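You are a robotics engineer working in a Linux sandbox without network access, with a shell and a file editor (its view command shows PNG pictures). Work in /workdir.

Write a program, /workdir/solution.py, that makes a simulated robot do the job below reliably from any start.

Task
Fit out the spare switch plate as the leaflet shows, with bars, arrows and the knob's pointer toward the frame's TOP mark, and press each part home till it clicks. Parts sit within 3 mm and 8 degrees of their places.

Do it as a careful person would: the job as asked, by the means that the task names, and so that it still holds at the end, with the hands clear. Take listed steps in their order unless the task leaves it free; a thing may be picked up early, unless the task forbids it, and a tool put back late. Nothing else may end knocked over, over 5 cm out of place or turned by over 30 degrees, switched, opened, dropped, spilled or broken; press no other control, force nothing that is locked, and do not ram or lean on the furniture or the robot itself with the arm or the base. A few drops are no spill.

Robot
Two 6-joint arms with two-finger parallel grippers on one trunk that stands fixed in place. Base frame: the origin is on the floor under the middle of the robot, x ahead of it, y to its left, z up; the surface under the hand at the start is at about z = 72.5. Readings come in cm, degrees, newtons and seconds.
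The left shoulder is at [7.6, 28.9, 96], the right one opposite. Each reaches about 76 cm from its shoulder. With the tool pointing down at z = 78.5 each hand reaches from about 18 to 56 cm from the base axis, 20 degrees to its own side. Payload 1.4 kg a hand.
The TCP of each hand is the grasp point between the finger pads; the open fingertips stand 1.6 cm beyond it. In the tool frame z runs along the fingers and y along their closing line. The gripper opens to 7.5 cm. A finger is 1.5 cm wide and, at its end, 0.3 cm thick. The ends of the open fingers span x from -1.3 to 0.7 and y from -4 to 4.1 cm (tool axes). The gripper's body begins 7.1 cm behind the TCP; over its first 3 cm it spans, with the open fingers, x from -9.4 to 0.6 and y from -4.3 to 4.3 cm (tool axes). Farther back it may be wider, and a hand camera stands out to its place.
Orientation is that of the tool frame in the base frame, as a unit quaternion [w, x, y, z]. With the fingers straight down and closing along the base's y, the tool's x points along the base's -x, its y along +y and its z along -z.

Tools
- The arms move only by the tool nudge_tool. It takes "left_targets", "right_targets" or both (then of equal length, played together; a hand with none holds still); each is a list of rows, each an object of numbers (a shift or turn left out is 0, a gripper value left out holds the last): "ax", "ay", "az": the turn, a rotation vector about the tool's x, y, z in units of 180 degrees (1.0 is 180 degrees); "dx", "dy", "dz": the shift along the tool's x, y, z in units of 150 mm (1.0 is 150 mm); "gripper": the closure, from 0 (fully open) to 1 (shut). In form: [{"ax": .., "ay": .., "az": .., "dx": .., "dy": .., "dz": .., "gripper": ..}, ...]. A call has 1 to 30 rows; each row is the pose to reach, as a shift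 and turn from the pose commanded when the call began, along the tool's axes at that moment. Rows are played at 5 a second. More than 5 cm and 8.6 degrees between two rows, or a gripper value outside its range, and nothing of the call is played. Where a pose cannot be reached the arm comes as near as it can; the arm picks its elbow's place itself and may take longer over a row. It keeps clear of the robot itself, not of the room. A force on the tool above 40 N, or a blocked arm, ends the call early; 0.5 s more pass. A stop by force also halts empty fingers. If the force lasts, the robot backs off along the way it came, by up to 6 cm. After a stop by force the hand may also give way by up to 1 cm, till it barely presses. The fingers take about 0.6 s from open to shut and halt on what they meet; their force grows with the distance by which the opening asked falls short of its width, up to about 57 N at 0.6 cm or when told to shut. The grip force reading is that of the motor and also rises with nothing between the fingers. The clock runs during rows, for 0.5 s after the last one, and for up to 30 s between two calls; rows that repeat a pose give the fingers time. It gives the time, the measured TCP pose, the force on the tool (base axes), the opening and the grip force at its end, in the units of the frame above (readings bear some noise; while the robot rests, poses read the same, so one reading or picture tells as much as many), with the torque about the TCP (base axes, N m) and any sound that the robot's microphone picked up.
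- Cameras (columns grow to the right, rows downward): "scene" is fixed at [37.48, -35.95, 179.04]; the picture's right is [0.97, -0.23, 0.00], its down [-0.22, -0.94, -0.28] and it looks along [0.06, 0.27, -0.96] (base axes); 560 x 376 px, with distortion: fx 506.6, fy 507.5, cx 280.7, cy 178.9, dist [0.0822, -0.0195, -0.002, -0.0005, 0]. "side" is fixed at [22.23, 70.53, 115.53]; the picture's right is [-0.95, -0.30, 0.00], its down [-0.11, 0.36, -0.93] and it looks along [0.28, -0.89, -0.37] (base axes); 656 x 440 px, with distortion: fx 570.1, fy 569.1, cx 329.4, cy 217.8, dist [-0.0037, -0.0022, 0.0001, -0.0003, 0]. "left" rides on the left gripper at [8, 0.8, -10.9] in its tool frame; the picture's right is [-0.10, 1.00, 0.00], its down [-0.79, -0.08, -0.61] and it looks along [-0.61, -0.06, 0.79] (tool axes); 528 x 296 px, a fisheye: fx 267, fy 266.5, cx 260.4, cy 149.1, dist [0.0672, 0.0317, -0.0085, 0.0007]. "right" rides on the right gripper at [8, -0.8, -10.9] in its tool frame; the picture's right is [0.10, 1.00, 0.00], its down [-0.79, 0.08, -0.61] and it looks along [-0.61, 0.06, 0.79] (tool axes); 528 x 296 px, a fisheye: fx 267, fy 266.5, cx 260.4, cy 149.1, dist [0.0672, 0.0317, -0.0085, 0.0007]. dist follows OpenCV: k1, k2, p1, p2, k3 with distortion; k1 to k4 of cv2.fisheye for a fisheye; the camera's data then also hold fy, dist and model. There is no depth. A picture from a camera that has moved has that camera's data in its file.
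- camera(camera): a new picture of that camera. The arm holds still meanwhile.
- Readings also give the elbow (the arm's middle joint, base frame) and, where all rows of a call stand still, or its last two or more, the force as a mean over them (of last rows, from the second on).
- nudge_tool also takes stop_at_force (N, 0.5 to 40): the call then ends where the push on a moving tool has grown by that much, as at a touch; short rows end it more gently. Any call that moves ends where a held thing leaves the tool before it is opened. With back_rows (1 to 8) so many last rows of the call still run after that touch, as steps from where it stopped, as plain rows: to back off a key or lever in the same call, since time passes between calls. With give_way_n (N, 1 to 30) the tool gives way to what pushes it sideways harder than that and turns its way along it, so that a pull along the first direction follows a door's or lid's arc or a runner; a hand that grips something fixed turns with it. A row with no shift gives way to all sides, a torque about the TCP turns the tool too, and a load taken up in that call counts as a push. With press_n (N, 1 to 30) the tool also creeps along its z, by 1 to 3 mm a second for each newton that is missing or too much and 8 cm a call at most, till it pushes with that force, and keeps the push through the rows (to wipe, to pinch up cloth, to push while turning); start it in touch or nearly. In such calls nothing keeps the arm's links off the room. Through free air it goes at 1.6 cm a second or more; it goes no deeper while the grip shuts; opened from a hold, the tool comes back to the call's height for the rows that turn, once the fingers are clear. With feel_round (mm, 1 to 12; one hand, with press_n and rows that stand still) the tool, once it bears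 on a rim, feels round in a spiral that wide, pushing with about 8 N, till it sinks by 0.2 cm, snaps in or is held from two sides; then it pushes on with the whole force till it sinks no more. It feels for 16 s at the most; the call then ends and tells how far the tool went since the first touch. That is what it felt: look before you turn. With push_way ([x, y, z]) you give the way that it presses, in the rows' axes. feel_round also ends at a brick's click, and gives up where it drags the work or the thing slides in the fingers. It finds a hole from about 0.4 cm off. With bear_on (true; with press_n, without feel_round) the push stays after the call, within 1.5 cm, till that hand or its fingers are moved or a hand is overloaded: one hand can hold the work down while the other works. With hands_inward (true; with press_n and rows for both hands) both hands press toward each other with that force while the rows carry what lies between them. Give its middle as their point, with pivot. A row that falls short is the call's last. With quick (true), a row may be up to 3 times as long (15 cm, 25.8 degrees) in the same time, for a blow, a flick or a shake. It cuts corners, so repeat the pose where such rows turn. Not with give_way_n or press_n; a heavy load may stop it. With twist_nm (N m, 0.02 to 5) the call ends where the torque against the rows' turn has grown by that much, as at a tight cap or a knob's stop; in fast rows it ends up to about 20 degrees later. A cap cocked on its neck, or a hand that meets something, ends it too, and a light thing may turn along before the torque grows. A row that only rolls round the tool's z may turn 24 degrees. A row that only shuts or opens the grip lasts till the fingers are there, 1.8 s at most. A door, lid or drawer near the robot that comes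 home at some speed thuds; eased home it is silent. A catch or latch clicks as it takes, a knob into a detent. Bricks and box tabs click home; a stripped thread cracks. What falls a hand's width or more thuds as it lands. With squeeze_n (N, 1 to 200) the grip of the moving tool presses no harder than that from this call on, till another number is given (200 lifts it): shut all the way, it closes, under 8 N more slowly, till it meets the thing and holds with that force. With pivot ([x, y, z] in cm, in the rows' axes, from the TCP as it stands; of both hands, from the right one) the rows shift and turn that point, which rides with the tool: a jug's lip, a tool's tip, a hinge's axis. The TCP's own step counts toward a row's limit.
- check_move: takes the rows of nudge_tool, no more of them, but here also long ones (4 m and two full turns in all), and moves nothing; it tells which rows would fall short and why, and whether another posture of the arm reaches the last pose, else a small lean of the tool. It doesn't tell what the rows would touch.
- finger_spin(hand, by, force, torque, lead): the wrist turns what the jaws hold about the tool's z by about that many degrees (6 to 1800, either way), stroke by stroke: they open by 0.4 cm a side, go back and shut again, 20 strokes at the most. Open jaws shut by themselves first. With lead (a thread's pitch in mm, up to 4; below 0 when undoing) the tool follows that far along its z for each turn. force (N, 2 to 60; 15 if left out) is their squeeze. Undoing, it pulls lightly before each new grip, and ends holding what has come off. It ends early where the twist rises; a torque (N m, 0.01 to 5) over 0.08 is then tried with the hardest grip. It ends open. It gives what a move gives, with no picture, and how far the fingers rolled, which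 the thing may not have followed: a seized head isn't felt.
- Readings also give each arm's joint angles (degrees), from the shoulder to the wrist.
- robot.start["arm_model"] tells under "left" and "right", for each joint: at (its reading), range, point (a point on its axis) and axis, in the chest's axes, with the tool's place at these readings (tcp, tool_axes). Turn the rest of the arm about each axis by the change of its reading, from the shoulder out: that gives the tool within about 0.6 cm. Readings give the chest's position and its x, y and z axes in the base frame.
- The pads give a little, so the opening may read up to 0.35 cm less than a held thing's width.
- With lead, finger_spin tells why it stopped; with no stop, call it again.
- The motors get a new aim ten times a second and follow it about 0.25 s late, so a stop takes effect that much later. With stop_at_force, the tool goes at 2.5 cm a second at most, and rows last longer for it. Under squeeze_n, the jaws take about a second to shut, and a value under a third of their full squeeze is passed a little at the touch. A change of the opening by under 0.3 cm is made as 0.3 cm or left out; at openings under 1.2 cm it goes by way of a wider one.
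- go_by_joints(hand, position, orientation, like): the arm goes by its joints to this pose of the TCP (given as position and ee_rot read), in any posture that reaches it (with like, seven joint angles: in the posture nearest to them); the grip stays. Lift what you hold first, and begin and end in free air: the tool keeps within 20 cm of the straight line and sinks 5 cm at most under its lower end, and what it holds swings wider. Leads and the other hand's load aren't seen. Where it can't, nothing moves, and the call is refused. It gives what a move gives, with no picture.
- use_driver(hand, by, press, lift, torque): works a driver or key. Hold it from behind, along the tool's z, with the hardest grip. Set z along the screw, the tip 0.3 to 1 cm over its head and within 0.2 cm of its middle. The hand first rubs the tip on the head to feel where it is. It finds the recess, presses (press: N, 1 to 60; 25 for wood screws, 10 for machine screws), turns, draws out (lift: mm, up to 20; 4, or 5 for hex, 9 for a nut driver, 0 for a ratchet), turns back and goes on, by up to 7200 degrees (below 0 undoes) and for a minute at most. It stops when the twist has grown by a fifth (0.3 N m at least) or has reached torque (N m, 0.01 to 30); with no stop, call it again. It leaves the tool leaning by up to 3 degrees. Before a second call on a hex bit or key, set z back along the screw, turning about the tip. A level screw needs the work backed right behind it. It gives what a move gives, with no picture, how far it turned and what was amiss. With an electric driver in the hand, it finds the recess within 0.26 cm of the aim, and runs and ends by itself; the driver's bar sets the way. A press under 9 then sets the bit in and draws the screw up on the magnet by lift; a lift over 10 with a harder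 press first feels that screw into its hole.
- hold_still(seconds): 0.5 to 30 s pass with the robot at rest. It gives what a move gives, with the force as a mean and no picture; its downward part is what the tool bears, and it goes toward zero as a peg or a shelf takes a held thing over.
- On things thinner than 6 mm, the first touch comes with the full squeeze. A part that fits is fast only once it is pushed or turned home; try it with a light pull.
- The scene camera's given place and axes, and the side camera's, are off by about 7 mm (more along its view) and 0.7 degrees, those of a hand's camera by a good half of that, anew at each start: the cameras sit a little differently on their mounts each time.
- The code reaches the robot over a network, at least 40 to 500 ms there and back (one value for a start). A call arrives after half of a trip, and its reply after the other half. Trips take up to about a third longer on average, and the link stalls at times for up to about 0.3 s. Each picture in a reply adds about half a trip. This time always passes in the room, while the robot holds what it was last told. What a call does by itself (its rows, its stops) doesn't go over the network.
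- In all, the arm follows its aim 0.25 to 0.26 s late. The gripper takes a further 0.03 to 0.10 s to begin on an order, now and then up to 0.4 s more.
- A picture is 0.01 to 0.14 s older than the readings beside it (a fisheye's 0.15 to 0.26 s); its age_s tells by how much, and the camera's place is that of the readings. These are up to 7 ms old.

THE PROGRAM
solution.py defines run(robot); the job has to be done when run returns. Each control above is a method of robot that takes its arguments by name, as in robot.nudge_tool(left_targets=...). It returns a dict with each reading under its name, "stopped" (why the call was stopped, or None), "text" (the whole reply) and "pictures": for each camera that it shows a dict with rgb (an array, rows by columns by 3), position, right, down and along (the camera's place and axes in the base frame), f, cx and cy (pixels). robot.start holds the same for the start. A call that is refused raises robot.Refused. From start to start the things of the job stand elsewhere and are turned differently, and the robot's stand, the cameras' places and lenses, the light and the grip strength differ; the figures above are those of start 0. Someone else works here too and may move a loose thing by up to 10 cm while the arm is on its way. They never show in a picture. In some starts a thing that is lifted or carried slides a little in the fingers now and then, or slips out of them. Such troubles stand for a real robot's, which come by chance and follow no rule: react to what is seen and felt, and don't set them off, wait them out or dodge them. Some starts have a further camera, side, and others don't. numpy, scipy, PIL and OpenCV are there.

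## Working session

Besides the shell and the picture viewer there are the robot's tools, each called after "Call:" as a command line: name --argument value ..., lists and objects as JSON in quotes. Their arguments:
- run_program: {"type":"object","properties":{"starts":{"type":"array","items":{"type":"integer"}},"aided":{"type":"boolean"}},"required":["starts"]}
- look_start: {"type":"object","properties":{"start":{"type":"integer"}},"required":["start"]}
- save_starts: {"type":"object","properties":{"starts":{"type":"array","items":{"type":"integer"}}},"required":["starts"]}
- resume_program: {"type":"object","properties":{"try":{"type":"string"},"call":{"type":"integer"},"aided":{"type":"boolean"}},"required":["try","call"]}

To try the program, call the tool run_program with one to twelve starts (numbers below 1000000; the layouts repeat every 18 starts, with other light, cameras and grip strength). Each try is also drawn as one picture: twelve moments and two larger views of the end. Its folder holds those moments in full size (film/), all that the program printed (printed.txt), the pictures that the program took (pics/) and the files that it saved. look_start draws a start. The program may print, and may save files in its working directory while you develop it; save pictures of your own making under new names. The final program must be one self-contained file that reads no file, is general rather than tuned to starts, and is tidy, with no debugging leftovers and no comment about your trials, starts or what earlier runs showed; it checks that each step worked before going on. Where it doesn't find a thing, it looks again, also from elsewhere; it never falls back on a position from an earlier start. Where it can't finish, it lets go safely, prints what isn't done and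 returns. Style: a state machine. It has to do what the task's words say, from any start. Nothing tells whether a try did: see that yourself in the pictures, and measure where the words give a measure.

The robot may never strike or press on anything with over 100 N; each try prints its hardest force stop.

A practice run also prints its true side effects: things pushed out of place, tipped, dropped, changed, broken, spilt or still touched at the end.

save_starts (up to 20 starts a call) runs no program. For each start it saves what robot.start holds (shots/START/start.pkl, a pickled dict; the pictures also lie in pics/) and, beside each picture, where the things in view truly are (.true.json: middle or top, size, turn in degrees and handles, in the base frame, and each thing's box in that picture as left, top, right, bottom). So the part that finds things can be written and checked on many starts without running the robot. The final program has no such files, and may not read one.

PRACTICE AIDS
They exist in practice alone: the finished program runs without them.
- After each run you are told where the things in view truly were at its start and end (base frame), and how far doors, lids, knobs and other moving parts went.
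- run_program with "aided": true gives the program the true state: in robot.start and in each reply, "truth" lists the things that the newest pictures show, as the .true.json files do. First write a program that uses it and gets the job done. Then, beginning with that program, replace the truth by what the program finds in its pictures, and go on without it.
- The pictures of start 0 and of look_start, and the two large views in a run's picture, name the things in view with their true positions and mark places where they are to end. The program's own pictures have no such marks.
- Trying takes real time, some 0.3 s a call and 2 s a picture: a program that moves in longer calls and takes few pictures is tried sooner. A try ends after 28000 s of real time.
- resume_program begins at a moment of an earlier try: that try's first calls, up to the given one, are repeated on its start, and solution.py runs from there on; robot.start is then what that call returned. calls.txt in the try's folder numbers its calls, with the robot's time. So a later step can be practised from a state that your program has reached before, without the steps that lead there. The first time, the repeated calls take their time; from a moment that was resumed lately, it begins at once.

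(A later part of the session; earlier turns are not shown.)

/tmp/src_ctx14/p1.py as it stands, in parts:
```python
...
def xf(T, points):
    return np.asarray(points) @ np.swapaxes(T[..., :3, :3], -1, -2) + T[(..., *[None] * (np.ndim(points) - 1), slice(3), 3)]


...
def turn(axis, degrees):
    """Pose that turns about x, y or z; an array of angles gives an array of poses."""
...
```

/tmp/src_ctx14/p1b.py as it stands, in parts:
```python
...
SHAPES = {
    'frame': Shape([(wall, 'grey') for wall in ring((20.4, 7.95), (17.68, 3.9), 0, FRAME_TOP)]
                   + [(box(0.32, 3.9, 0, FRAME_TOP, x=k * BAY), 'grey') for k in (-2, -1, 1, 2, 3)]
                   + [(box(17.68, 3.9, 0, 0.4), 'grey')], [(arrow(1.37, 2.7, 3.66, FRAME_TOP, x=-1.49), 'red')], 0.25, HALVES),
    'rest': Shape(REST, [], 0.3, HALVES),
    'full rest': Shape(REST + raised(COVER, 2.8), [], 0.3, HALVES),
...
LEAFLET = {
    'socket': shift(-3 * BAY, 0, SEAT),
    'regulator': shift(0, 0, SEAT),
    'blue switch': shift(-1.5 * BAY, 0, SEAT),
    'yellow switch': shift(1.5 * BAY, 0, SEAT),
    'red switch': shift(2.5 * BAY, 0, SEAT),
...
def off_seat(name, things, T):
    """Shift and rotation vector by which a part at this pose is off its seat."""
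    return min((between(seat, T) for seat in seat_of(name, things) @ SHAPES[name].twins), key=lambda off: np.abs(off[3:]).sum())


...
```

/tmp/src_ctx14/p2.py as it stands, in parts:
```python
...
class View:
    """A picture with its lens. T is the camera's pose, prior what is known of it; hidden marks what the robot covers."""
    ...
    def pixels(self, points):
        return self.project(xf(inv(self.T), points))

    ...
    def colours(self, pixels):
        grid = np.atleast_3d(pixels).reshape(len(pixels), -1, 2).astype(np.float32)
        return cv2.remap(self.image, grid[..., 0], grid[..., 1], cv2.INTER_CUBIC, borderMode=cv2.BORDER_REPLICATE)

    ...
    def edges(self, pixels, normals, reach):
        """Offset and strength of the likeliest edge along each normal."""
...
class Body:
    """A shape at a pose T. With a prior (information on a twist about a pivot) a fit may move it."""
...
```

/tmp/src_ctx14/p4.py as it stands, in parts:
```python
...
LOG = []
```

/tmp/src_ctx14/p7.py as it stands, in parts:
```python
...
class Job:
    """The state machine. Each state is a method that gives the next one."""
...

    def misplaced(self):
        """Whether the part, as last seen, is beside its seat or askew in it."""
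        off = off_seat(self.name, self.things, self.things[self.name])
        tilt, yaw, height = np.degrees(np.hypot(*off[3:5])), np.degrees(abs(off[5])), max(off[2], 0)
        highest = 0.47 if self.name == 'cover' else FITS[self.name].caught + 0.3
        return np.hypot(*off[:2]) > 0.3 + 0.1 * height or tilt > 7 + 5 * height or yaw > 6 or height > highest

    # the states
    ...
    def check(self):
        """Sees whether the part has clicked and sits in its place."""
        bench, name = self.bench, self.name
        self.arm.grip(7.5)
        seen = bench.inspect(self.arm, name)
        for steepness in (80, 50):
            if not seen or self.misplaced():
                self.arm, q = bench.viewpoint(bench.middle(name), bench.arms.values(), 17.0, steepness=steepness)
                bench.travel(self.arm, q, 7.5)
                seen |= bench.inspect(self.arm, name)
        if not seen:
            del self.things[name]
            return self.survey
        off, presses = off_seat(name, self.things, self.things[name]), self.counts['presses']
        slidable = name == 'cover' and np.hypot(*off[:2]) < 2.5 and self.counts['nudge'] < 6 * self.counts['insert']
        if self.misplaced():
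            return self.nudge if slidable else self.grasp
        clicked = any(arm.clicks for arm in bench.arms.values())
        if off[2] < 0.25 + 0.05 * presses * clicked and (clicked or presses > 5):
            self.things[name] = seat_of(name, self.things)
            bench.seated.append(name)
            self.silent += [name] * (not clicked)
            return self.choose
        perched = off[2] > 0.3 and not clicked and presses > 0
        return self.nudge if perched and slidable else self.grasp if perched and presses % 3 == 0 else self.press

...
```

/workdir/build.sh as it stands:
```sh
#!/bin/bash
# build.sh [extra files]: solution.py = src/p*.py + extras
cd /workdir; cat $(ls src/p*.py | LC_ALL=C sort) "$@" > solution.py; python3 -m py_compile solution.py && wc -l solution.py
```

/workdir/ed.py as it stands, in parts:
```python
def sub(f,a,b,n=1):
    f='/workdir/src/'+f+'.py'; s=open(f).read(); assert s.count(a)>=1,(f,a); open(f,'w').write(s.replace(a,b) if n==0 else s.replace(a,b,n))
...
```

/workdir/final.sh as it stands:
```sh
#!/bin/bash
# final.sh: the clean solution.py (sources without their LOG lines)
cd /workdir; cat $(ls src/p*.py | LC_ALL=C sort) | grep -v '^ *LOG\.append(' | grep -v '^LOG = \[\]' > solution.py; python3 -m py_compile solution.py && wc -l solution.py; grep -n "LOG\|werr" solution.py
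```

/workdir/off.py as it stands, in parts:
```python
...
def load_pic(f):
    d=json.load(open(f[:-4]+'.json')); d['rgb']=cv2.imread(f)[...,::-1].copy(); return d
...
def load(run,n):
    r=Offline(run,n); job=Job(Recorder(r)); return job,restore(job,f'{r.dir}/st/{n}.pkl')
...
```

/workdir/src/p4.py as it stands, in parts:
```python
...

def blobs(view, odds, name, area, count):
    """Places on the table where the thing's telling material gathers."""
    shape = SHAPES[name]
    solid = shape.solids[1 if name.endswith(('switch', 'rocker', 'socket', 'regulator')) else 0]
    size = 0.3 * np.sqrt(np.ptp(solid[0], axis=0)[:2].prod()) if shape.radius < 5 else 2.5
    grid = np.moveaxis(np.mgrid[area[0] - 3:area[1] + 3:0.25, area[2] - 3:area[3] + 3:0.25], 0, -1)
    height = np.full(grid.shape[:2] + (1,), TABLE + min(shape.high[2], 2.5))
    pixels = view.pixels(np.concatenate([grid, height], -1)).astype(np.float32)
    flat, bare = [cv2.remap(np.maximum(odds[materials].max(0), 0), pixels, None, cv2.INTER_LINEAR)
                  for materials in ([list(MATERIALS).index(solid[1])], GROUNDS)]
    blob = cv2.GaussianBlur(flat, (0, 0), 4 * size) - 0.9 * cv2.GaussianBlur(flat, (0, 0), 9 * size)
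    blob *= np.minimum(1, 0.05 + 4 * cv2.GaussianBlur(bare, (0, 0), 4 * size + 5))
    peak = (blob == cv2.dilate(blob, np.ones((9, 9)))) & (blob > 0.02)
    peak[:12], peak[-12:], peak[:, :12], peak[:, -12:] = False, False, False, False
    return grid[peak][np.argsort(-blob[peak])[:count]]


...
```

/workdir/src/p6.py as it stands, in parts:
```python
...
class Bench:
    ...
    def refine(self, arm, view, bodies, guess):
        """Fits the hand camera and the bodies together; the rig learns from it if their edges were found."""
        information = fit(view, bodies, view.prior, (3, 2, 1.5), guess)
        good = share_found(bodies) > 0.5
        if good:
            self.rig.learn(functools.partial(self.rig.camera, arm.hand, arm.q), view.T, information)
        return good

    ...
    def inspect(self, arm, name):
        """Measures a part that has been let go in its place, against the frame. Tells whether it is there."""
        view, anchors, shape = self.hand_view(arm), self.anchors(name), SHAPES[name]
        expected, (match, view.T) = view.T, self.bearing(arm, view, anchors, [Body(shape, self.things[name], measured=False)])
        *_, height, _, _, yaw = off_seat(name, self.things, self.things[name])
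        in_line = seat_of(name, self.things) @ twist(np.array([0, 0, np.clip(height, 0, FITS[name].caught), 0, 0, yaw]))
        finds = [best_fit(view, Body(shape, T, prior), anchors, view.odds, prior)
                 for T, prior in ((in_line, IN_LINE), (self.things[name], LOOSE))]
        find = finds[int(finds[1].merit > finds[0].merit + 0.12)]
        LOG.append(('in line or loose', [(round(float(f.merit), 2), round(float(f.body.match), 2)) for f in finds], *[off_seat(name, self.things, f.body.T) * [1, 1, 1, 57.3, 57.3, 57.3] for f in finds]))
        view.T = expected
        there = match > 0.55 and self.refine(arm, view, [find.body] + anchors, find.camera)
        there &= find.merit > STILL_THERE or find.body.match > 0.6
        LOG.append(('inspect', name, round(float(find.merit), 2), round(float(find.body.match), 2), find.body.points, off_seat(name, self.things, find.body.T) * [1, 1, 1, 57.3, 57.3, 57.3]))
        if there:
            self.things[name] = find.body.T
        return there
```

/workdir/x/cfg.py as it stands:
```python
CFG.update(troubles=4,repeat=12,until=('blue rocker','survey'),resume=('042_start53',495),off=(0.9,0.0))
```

```bash
cd /workdir && python3 - <<'E'
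from ed import *
sub('p4','''def blobs(view, odds, name, area, count):''','''def true_pointer(view, body):
    """Turns a fitted knob till its pointer lies along the bright line in the picture, which is too short for a fit by edges."""
    if body.shape is not SHAPES['knob']:
        return
    y, x = np.mgrid[0.2:0.95:16j, -0.7:0.7:71j]
    across = np.linspace(-2.7, 2.7, 41)
    kernel = (1 - across ** 2) * np.exp(-across ** 2 / 2)
    for _ in range(2):
        light = view.colours(view.pixels(xf(body.T, np.dstack([x, y, np.full(x.shape, body.shape.high[2])])))).mean(2)
        ridge = np.array([np.convolve(row, kernel - kernel.mean(), 'valid') for row in light]) / np.abs(kernel).sum()
        peaks = ridge.max(1)
        if np.median(peaks) > 6:
            crest = np.maximum(ridge - peaks[:, None] / 2, 1e-9)
            middles = (crest * x[:, 20:-20]).sum(1) / crest.sum(1)
            slope = np.polyfit(y[:, 0], middles, 1, w=np.clip(peaks / np.median(peaks), 0, 1) ** 4)[0]
            LOG.append(('pointer', round(float(-np.degrees(np.arctan(slope))), 1), round(float(np.median(peaks)))))
            body.T = body.T @ turn('z', -np.degrees(np.arctan(slope)))


def blobs(view, odds, name, area, count):''')
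sub('p6','''        if good:
            self.held = self.held._replace(T=self.rig.errors''','''        if good:
            true_pointer(view, body)
            self.held = self.held._replace(T=self.rig.errors''')
sub('p6','''        if there:
            self.things[name] = find.body.T
''','''        if there:
            true_pointer(view, find.body)
            self.things[name] = find.body.T
            LOG.append(('yaw', round(float(off_seat(name, self.things, find.body.T)[5] * 57.3), 1)))
''')
sub('p7','''    def misplaced(self):
        """Whether the part, as last seen, is beside its seat or askew in it."""
''','''    def clicked(self):
        return any(arm.clicks for arm in self.bench.arms.values())

    def misplaced(self):
        """Whether the part, as last seen, is beside its seat or askew in it. The round knob is at first held to a closer turn."""
''')
sub('p7','''        return np.hypot(*off[:2]) > 0.3 + 0.1 * height or tilt > 7 + 5 * height or yaw > 6 or height > highest
''','''        widest = min(3 + self.counts['insert'] + 3 * self.clicked(), 6.5) if self.name == 'knob' else 6
        return np.hypot(*off[:2]) > 0.3 + 0.1 * height or tilt > 7 + 5 * height or yaw > widest or height > highest
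''')
sub('p7','''        clicked = any(arm.clicks for arm in bench.arms.values())
        if off[2]''','''        clicked = self.clicked()
        if off[2]''')
E
sed -n 1,200p src/p7.py | grep -n "clicked\|widest"; python3 - <<'E'
exec(open('/workdir/off.py').read())
D=pickle.load(open('/workdir/knobs.pkl','rb')); E=[]
for (s,f),(C,things,T,true) in D.items():
    v=View(load_pic(f)); v.T=C; b=Body(SHAPES['knob'],T); true_pointer(v,b); E.append((true,np.degrees(off_seat('knob',things,b.T)[5])))
E=np.array(E).reshape(12,3,2); print(np.sqrt(((E[...,1]-E[...,0])**2).mean(0)), LOG[:8])
E
```

```text
77:    def clicked(self):
85:        widest = min(3 + self.counts['insert'] + 3 * self.clicked(), 6.5) if self.name == 'knob' else 6
86:        return np.hypot(*off[:2]) > 0.3 + 0.1 * height or tilt > 7 + 5 * height or yaw > widest or height > highest
[2.48 0.82 0.82] [('pointer', -0.2, 22), ('pointer', 0.0, 22), ('pointer', -2.2, 37), ('pointer', -0.0, 37), ('pointer', -2.2, 37), ('pointer', 0.1, 37), ('pointer', 0.1, 21), ('pointer', 0.0, 21)]
```

```bash
cd /workdir && cat > x/e20.py <<'E'
for _n in list(LEAFLET):
    if _n not in ('regulator','knob'): del LEAFLET[_n]
_mis=Job.misplaced
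def misplaced(s):
    if s.name=='knob' and (s.counts['insert']==1 or s.counts['insert']==2 and s.clicked()): return True
    return _mis(s)
Job.misplaced=misplaced
E
echo "CFG.update(troubles=8,repeat=15)" > x/cfg.py; ./build.sh x/rec.py x/cfg.py x/e20.py
```

```text
2181 solution.py
```

Call:
run_program --starts '[77,72,164,111]'

```text
start 77: the program ran to its end; ended at 467 s after 288 calls; force stops 0; side effects: none; picture: runs/045_start77/film.png
truly, at the start (base frame, cm): socket module middle [36.1, 12.3, 74.1], turned 35.0 degrees; fan regulator middle [41.2, 22.1, 74.5], turned -151.0 degrees; blank module middle [42.6, -15.4, 73.5], turned 121.0 degrees; blue switch module middle [58.1, -33.5, 73.5], turned -90.0 degrees; blue barred rocker middle [56.4, -22.4, 74.6], turned -118.0 degrees; yellow switch module middle [32.3, -9.0, 73.5], turned 47.0 degrees; yellow barred rocker middle [61.2, -13.2, 74.6], turned -118.0 degrees; red switch module middle [39.1, -0.5, 73.5], turned -97.0 degrees; red barred rocker middle [58.8, -17.8, 74.6], turned -118.0 degrees; regulator knob middle [34.2, 21.5, 73.2], turned 173.0 degrees; socket guard middle [45.1, -36.2, 73.6], turned 11.0 degrees; plate cover middle [59.6, 6.1, 75.7], turned -94.0 degrees; cover rest middle [59.6, 6.1, 73.9], turned -94.0 degrees; rocker board middle [58.8, -17.8, 73.5], turned -118.0 degrees
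truly, at the end (base frame, cm): socket module middle [36.1, 12.3, 74.1], turned 35.0 degrees; fan regulator middle [48.0, 7.8, 76.2], turned -90.0 degrees; blank module middle [42.6, -15.4, 73.5], turned 121.0 degrees; blue switch module middle [58.1, -33.5, 73.5], turned -90.0 degrees; blue barred rocker middle [56.4, -22.4, 74.6], turned -118.0 degrees; yellow switch module middle [32.3, -9.0, 73.5], turned 47.0 degrees; yellow barred rocker middle [61.2, -13.2, 74.6], turned -118.0 degrees; red switch module middle [39.1, -0.5, 73.5], turned -97.0 degrees; red barred rocker middle [58.8, -17.8, 74.6], turned -118.0 degrees; regulator knob middle [48.0, 7.8, 78.1], turned -91.0 degrees; socket guard middle [45.1, -36.2, 73.6], turned 11.0 degrees; plate cover middle [59.6, 6.1, 75.7], turned -94.0 degrees
knob @105: sv lk gr ca ga in pr ck gr ca ga(180) in(190) pr(206) * ck(217) gr(226) {237 {'heard': 'pop'}} ca(237) ga(244) in(255) pr(271) * ck(282)
None @285: FIN(285) <The switch plate is fitted out.>

start 72: the program ran to its end; ended at 499 s after 278 calls; force stops 0; side effects: none; picture: runs/045_start72/film.png
truly, at the start (base frame, cm): socket module middle [68.8, -11.0, 74.1], turned -146.0 degrees; fan regulator middle [50.2, 25.2, 74.5], turned 58.0 degrees; blank module middle [50.5, -18.2, 73.5], turned 106.0 degrees; blue switch module middle [31.9, -9.7, 73.5], turned 118.0 degrees; blue barred rocker middle [61.3, -34.3, 74.6], turned -75.0 degrees; yellow switch module middle [59.7, -16.2, 73.5], turned -145.0 degrees; yellow barred rocker middle [58.5, -24.3, 74.6], turned -75.0 degrees; red switch module middle [37.6, -25.4, 73.5], turned -12.0 degrees; red barred rocker middle [59.9, -29.3, 74.6], turned -75.0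 degrees; regulator knob middle [39.6, -0.6, 73.2], turned -130.0 degrees; socket guard middle [47.3, -36.2, 73.6], turned -168.0 degrees; plate cover middle [63.3, 7.1, 75.7], turned -81.0 degrees; cover rest middle [63.3, 7.1, 73.9], turned -81.0 degrees; cream towel middle [61.4, -58.7, 74.3], its own corners [[50.8, -63.3, 73.0], [59.9, -66.4, 73.0], [73.3, -70.0, 72.9], [52.8, -59.1, 78.2]], 32% lying open
truly, at the end (base frame, cm): socket module middle [68.8, -11.0, 74.1], turned -146.0 degrees; fan regulator middle [48.0, 7.8, 76.2], turned -90.0 degrees; blank module middle [50.5, -18.2, 73.5], turned 106.0 degrees; blue switch module middle [31.9, -9.7, 73.5], turned 118.0 degrees; blue barred rocker middle [61.3, -34.3, 74.6], turned -75.0 degrees; yellow switch module middle [59.7, -16.2, 73.5], turned -145.0 degrees; yellow barred rocker middle [58.5, -24.3, 74.6], turned -75.0 degrees; red switch module middle [37.6, -25.4, 73.5], turned -12.0 degrees; red barred rocker middle [59.9, -29.3, 74.6], turned -75.0 degrees; regulator knob middle [48.0, 7.8, 78.1], turned -91.0 degrees; socket guard middle [47.3, -36.2, 73.6], turned -168.0 degrees; plate cover middle [63.3, 7.1, 75.7], turned -81.0 degrees
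knob @97: sv lk gr ca ga in pr ck gr ca ga(174) in(184) pr(199) * ck(210) gr(219) {230 {'heard': 'pop'}} ca(230) ga(236) in(246) pr(261) * ck(272)
None @275: FIN(275) <The switch plate is fitted out.>

start 164: the program ran to its end; ended at 484 s after 270 calls; force stops 0; side effects: none; picture: runs/045_start164/film.png
truly, at the start (base frame, cm): socket module middle [50.1, -19.2, 74.1], turned 60.0 degrees; fan regulator middle [41.4, 19.8, 74.5], turned 29.0 degrees; blank module middle [73.0, 8.1, 73.5], turned -178.0 degrees; blue switch module middle [43.3, 4.3, 73.5], turned -85.0 degrees; blue barred rocker middle [70.2, -13.6, 74.6], turned -65.0 degrees; yellow switch module middle [74.5, 20.1, 73.5], turned 49.0 degrees; yellow barred rocker middle [65.9, -4.1, 74.6], turned -65.0 degrees; red switch module middle [58.9, 3.6, 73.5], turned -57.0 degrees; red barred rocker middle [68.1, -8.8, 74.6], turned -65.0 degrees; regulator knob middle [33.9, 20.8, 73.2], turned -62.0 degrees; socket guard middle [45.9, 10.9, 73.6], turned -60.0 degrees; plate cover middle [64.3, 24.4, 75.7], turned -86.0 degrees; rocker board middle [68.1, -8.8, 73.5], turned -65.0 degrees; cover rest middle [64.3, 24.4, 73.9], turned -86.0 degrees
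truly, at the end (base frame, cm): socket module middle [50.1, -19.2, 74.1], turned 60.0 degrees; fan regulator middle [53.0, 22.8, 76.2], turned -90.0 degrees; blank module middle [73.0, 8.1, 73.5], turned -178.0 degrees; blue switch module middle [43.3, 4.3, 73.5], turned -85.0 degrees; blue barred rocker middle [70.2, -13.6, 74.6], turned -65.0 degrees; yellow switch module middle [74.5, 20.1, 73.5], turned 49.0 degrees; yellow barred rocker middle [65.9, -4.1, 74.6], turned -65.0 degrees; red switch module middle [58.9, 3.6, 73.5], turned -57.0 degrees; red barred rocker middle [68.1, -8.8, 74.6], turned -65.0 degrees; regulator knob middle [53.0, 22.8, 78.1], turned -93.0 degrees; socket guard middle [45.9, 10.9, 73.6], turned -60.0 degrees; plate cover middle [64.3, 24.4, 75.7], turned -86.0 degrees
knob @100: sv lk gr sv(110) lk gr ca ga in ca ga(162) in(172) pr * ck gr(209) {220 {'heard': 'pop'}} ca(220) ga(226) in(236) pr(253) * ck(264)
None @267: FIN(267) <The switch plate is fitted out.>

start 111: the program ran to its end; ended at 557 s after 294 calls; force stops 0; side effects: none; picture: runs/045_start111/film.png
truly, at the start (base frame, cm): socket module middle [53.8, -17.2, 74.1], turned -89.0 degrees; fan regulator middle [43.0, -2.2, 74.5], turned -136.0 degrees; blank module middle [57.8, -25.5, 73.5], turned 16.0 degrees; blue switch module middle [34.0, -18.8, 73.5], turned -40.0 degrees; blue barred rocker middle [64.9, -34.6, 74.6], turned -96.0 degrees; yellow switch module middle [50.0, -27.7, 73.5], turned -50.0 degrees; yellow barred rocker middle [66.0, -24.3, 74.6], turned -96.0 degrees; red switch module middle [36.4, -41.2, 73.5], turned 45.0 degrees; red barred rocker middle [65.4, -29.4, 74.6], turned -96.0 degrees;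 regulator knob middle [48.1, 26.9, 73.2], turned -166.0 degrees; socket guard middle [60.5, -10.7, 73.6], turned -150.0 degrees; plate cover middle [64.1, 6.7, 75.7], turned -85.0 degrees; cover rest middle [64.1, 6.7, 73.9], turned -85.0 degrees
truly, at the end (base frame, cm): socket module middle [53.8, -17.2, 74.1], turned -89.0 degrees; fan regulator middle [53.0, 2.8, 76.2], turned -90.0 degrees; blank module middle [57.8, -25.5, 73.5], turned 16.0 degrees; blue switch module middle [34.0, -18.8, 73.5], turned -40.0 degrees; blue barred rocker middle [64.9, -34.6, 74.6], turned -96.0 degrees; yellow switch module middle [50.0, -27.7, 73.5], turned -50.0 degrees; yellow barred rocker middle [66.0, -24.3, 74.6], turned -96.0 degrees; red switch module middle [36.4, -41.2, 73.5], turned 45.0 degrees; red barred rocker middle [65.4, -29.4, 74.6], turned -96.0 degrees; regulator knob middle [53.0, 2.8, 78.1], turned -91.0 degrees; socket guard middle [60.5, -10.7, 73.6], turned -150.0 degrees; plate cover middle [64.1, 6.7, 75.7], turned -85.0 degrees
knob @98: sv lk gr ca ga in pr ck gr ca ga(181) in(192) pr(208) * ck(219) gr(228) <knob: the right arm fell short> RECOVER(241) {243 {'heard': 'pop'}} <knob: the right arm fell short> RECOVER(244) ca(245) ga(250) in(262) pr(277) * ck(288)
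None @291: FIN(291) <The switch plate is fitted out.>
```

```bash
cd /workdir; for d in runs/045_*; do echo == $d; awk '/knob survey/{p=1} p' $d/log.txt | grep -E "pointer|yaw|^\[|seen" | awk '/pointer/{c++; if(c%2==0) next} {print}' | sed -E 's/^\[([0-9]+) t=.*knob (.*)/| \1 \2/; s/^ +//; s/^seen \[(.*)\] \[.*/seen[\1]/' | tr -s ' ' | tr '\n' ' ' | fold -w 220; echo; done
```

```text
== runs/045_start111
| 98 survey | 100 look | 103 grasp | 114 carry | 119 gauge pointer -1.2 17 pointer 0.0 18 pointer 0.4 17 seen[-0.11 -0.26 0.91 0.09 0.23 0.64] | 130 insert pointer -0.3 17 pointer -1.0 17 pointer 0.3 18 seen[ 0.07 0.15 0
.18 1.37 -0.22 0.09] | 146 press pointer 3.6 60 yaw 3.4 | 149 check pointer 1.9 53 yaw 2.3 pointer -0.2 65 yaw 2.1 pointer 0.7 32 yaw 2.7 | 158 grasp | 175 carry | 181 gauge pointer -3.7 44 pointer -0.3 40 pointer 0.2 38
 seen[-0.31 -0.11 0.92 0.37 0.63 0.21] | 192 insert pointer -0.2 44 pointer -0.4 43 pointer 0.4 42 seen[-0.03 0.05 0.12 1.36 -1.24 0.39] | 208 press pointer -1.1 60 yaw 0.9 | 219 check pointer -2.4 65 yaw 0.6 pointer -1.
6 46 yaw -0.1 pointer -0.0 29 yaw 1.6 | 228 grasp | 241 recover | 244 recover | 245 carry | 250 gauge pointer -3.2 37 pointer -0.6 39 pointer -0.1 37 seen[-0.2 -0.3 1.36 0.57 0.11 0.54] | 262 insert pointer 0.0 38 pointe
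r -1.0 37 pointer -0.5 35 seen[-0.05 -0.04 0.21 0.9 -0.78 -0.46] | 277 press pointer -1.3 63 yaw -1.9 | 288 check pointer -2.0 43 yaw -1.9 | 291 choose [291 t=546 cpu=38] None finish 
== runs/045_start164
| 100 survey | 102 look | 105 grasp | 110 survey | 115 look | 118 grasp | 129 carry | 134 gauge pointer 1.5 30 pointer 0.7 27 pointer 1.0 33 seen[ 0.15 0.74 0.89 1.28 -0.04 0.3 ] | 144 insert pointer 0.2 29 pointer 1.5 3
2 pointer -0.2 29 seen[-0.71 -0.03 0.78 -0.12 -0.47 0.07] | 157 carry | 162 gauge pointer 0.3 30 pointer 0.2 27 pointer -0.2 26 seen[ 0.05 0.6 0.88 0.71 -0.43 -0.47] | 172 insert pointer 0.8 27 pointer 0.4 29 pointer 1.5
 25 seen[ 0.02 0.04 0.11 0.07 -0.44 1.4 ] | 189 press pointer 1.2 40 yaw 0.5 | 200 check pointer 1.8 44 yaw 1.8 pointer 0.7 52 yaw 1.6 pointer 1.4 42 yaw 1.0 | 209 grasp | 220 carry | 226 gauge pointer -1.3 24 pointer -1
.0 26 pointer -0.1 25 seen[-0.06 0.64 0.97 0.53 -0.95 -0.02] | 236 insert pointer -0.3 27 pointer -0.0 25 pointer -0.5 25 seen[-0.01 0.05 0.12 -0.19 -0.19 -0.84] | 253 press pointer -2.8 43 yaw -3.0 | 264 check pointer -
0.6 43 yaw -2.8 | 267 choose [267 t=476 cpu=40] None finish 
== runs/045_start72
| 97 survey | 99 look | 102 grasp | 115 carry | 120 gauge pointer 2.2 28 pointer 0.9 32 pointer 0.3 31 seen[ 0.07 -0.38 0.83 0.59 -0.09 0.22] | 130 insert pointer 0.8 31 pointer -0.5 31 pointer 1.4 34 seen[ 0.02 0.05 0.1
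2 0.51 -0.33 0.88] | 145 press pointer 1.0 44 yaw -0.4 | 148 check pointer 1.7 42 yaw -0.1 pointer -0.4 43 yaw -0.3 pointer 2.0 40 yaw -0.9 | 157 grasp | 168 carry | 174 gauge pointer -1.6 33 pointer -0.1 23 pointer 0.2 
24 seen[ 0.07 0.4 0.88 -0.07 -0.25 0.8 ] | 184 insert pointer 0.2 32 pointer -0.4 41 pointer -0.0 23 seen[-0. 0.05 0.1 -0.24 -0.63 0.24] | 199 press pointer -2.2 41 yaw -1.0 | 210 check pointer -1.8 38 yaw -1.1 pointer 1
.4 43 yaw -1.0 pointer -0.1 35 yaw -0.5 | 219 grasp | 230 carry | 236 gauge pointer 0.9 35 pointer 0.3 37 pointer 0.1 35 seen[ 0.14 -0.28 1.04 0.94 -0.51 -0.24] | 246 insert pointer 0.0 40 pointer 0.5 35 pointer 1.3 34 s
een[ 0.04 0.07 0.12 0.5 -0.57 0.84] | 261 press pointer 0.6 45 yaw -1.0 | 272 check pointer 1.4 48 yaw -0.9 | 275 choose [275 t=489 cpu=38] None finish 
== runs/045_start77
| 105 survey | 107 look | 110 grasp | 121 carry | 126 gauge pointer -1.6 19 pointer 0.0 13 pointer -1.0 14 seen[ 0.16 0.52 0.89 0.38 0.18 -0.58] | 136 insert pointer 0.0 15 pointer -1.4 17 pointer -0.0 14 seen[-0.01 0.1 
0.11 0.04 -0.38 0.26] | 151 press pointer -1.6 30 yaw -1.1 | 154 check pointer -1.2 35 yaw -0.8 pointer 0.7 41 yaw -0.5 pointer -1.3 33 yaw -1.0 | 163 grasp | 174 carry | 180 gauge pointer 1.8 34 pointer 0.8 34 pointer 0
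.1 35 seen[ 0.16 -0.31 0.89 0.66 -0.24 -0.14] | 190 insert pointer 0.5 33 pointer 0.3 34 pointer 1.1 36 seen[ 0.05 0.07 0.09 0.66 -0.1 0.38] | 206 press pointer 0.1 43 yaw -4.1 | 217 check pointer 2.0 43 yaw -3.5 pointer
 0.2 40 yaw -4.0 pointer 1.7 35 yaw -4.1 | 226 grasp | 237 carry | 244 gauge pointer -0.7 17 pointer -0.3 13 pointer -1.1 13 seen[ 0.08 0.62 1.03 0.25 -0.16 -0.67] | 255 insert pointer -0.2 14 pointer -0.5 14 pointer -0.
3 15 seen[-0.01 0.07 0.12 -0.14 0.05 0.09] | 271 press pointer -0.8 28 yaw -0.6 | 282 check pointer -1.2 32 yaw -0.9 | 285 choose [285 t=458 cpu=38] None finish 
```

```bash
cd /workdir && ./final.sh && awk 'length>130' solution.py | wc -l && diff /tmp/solution_044.py solution.py
```

```text
2054 solution.py
```

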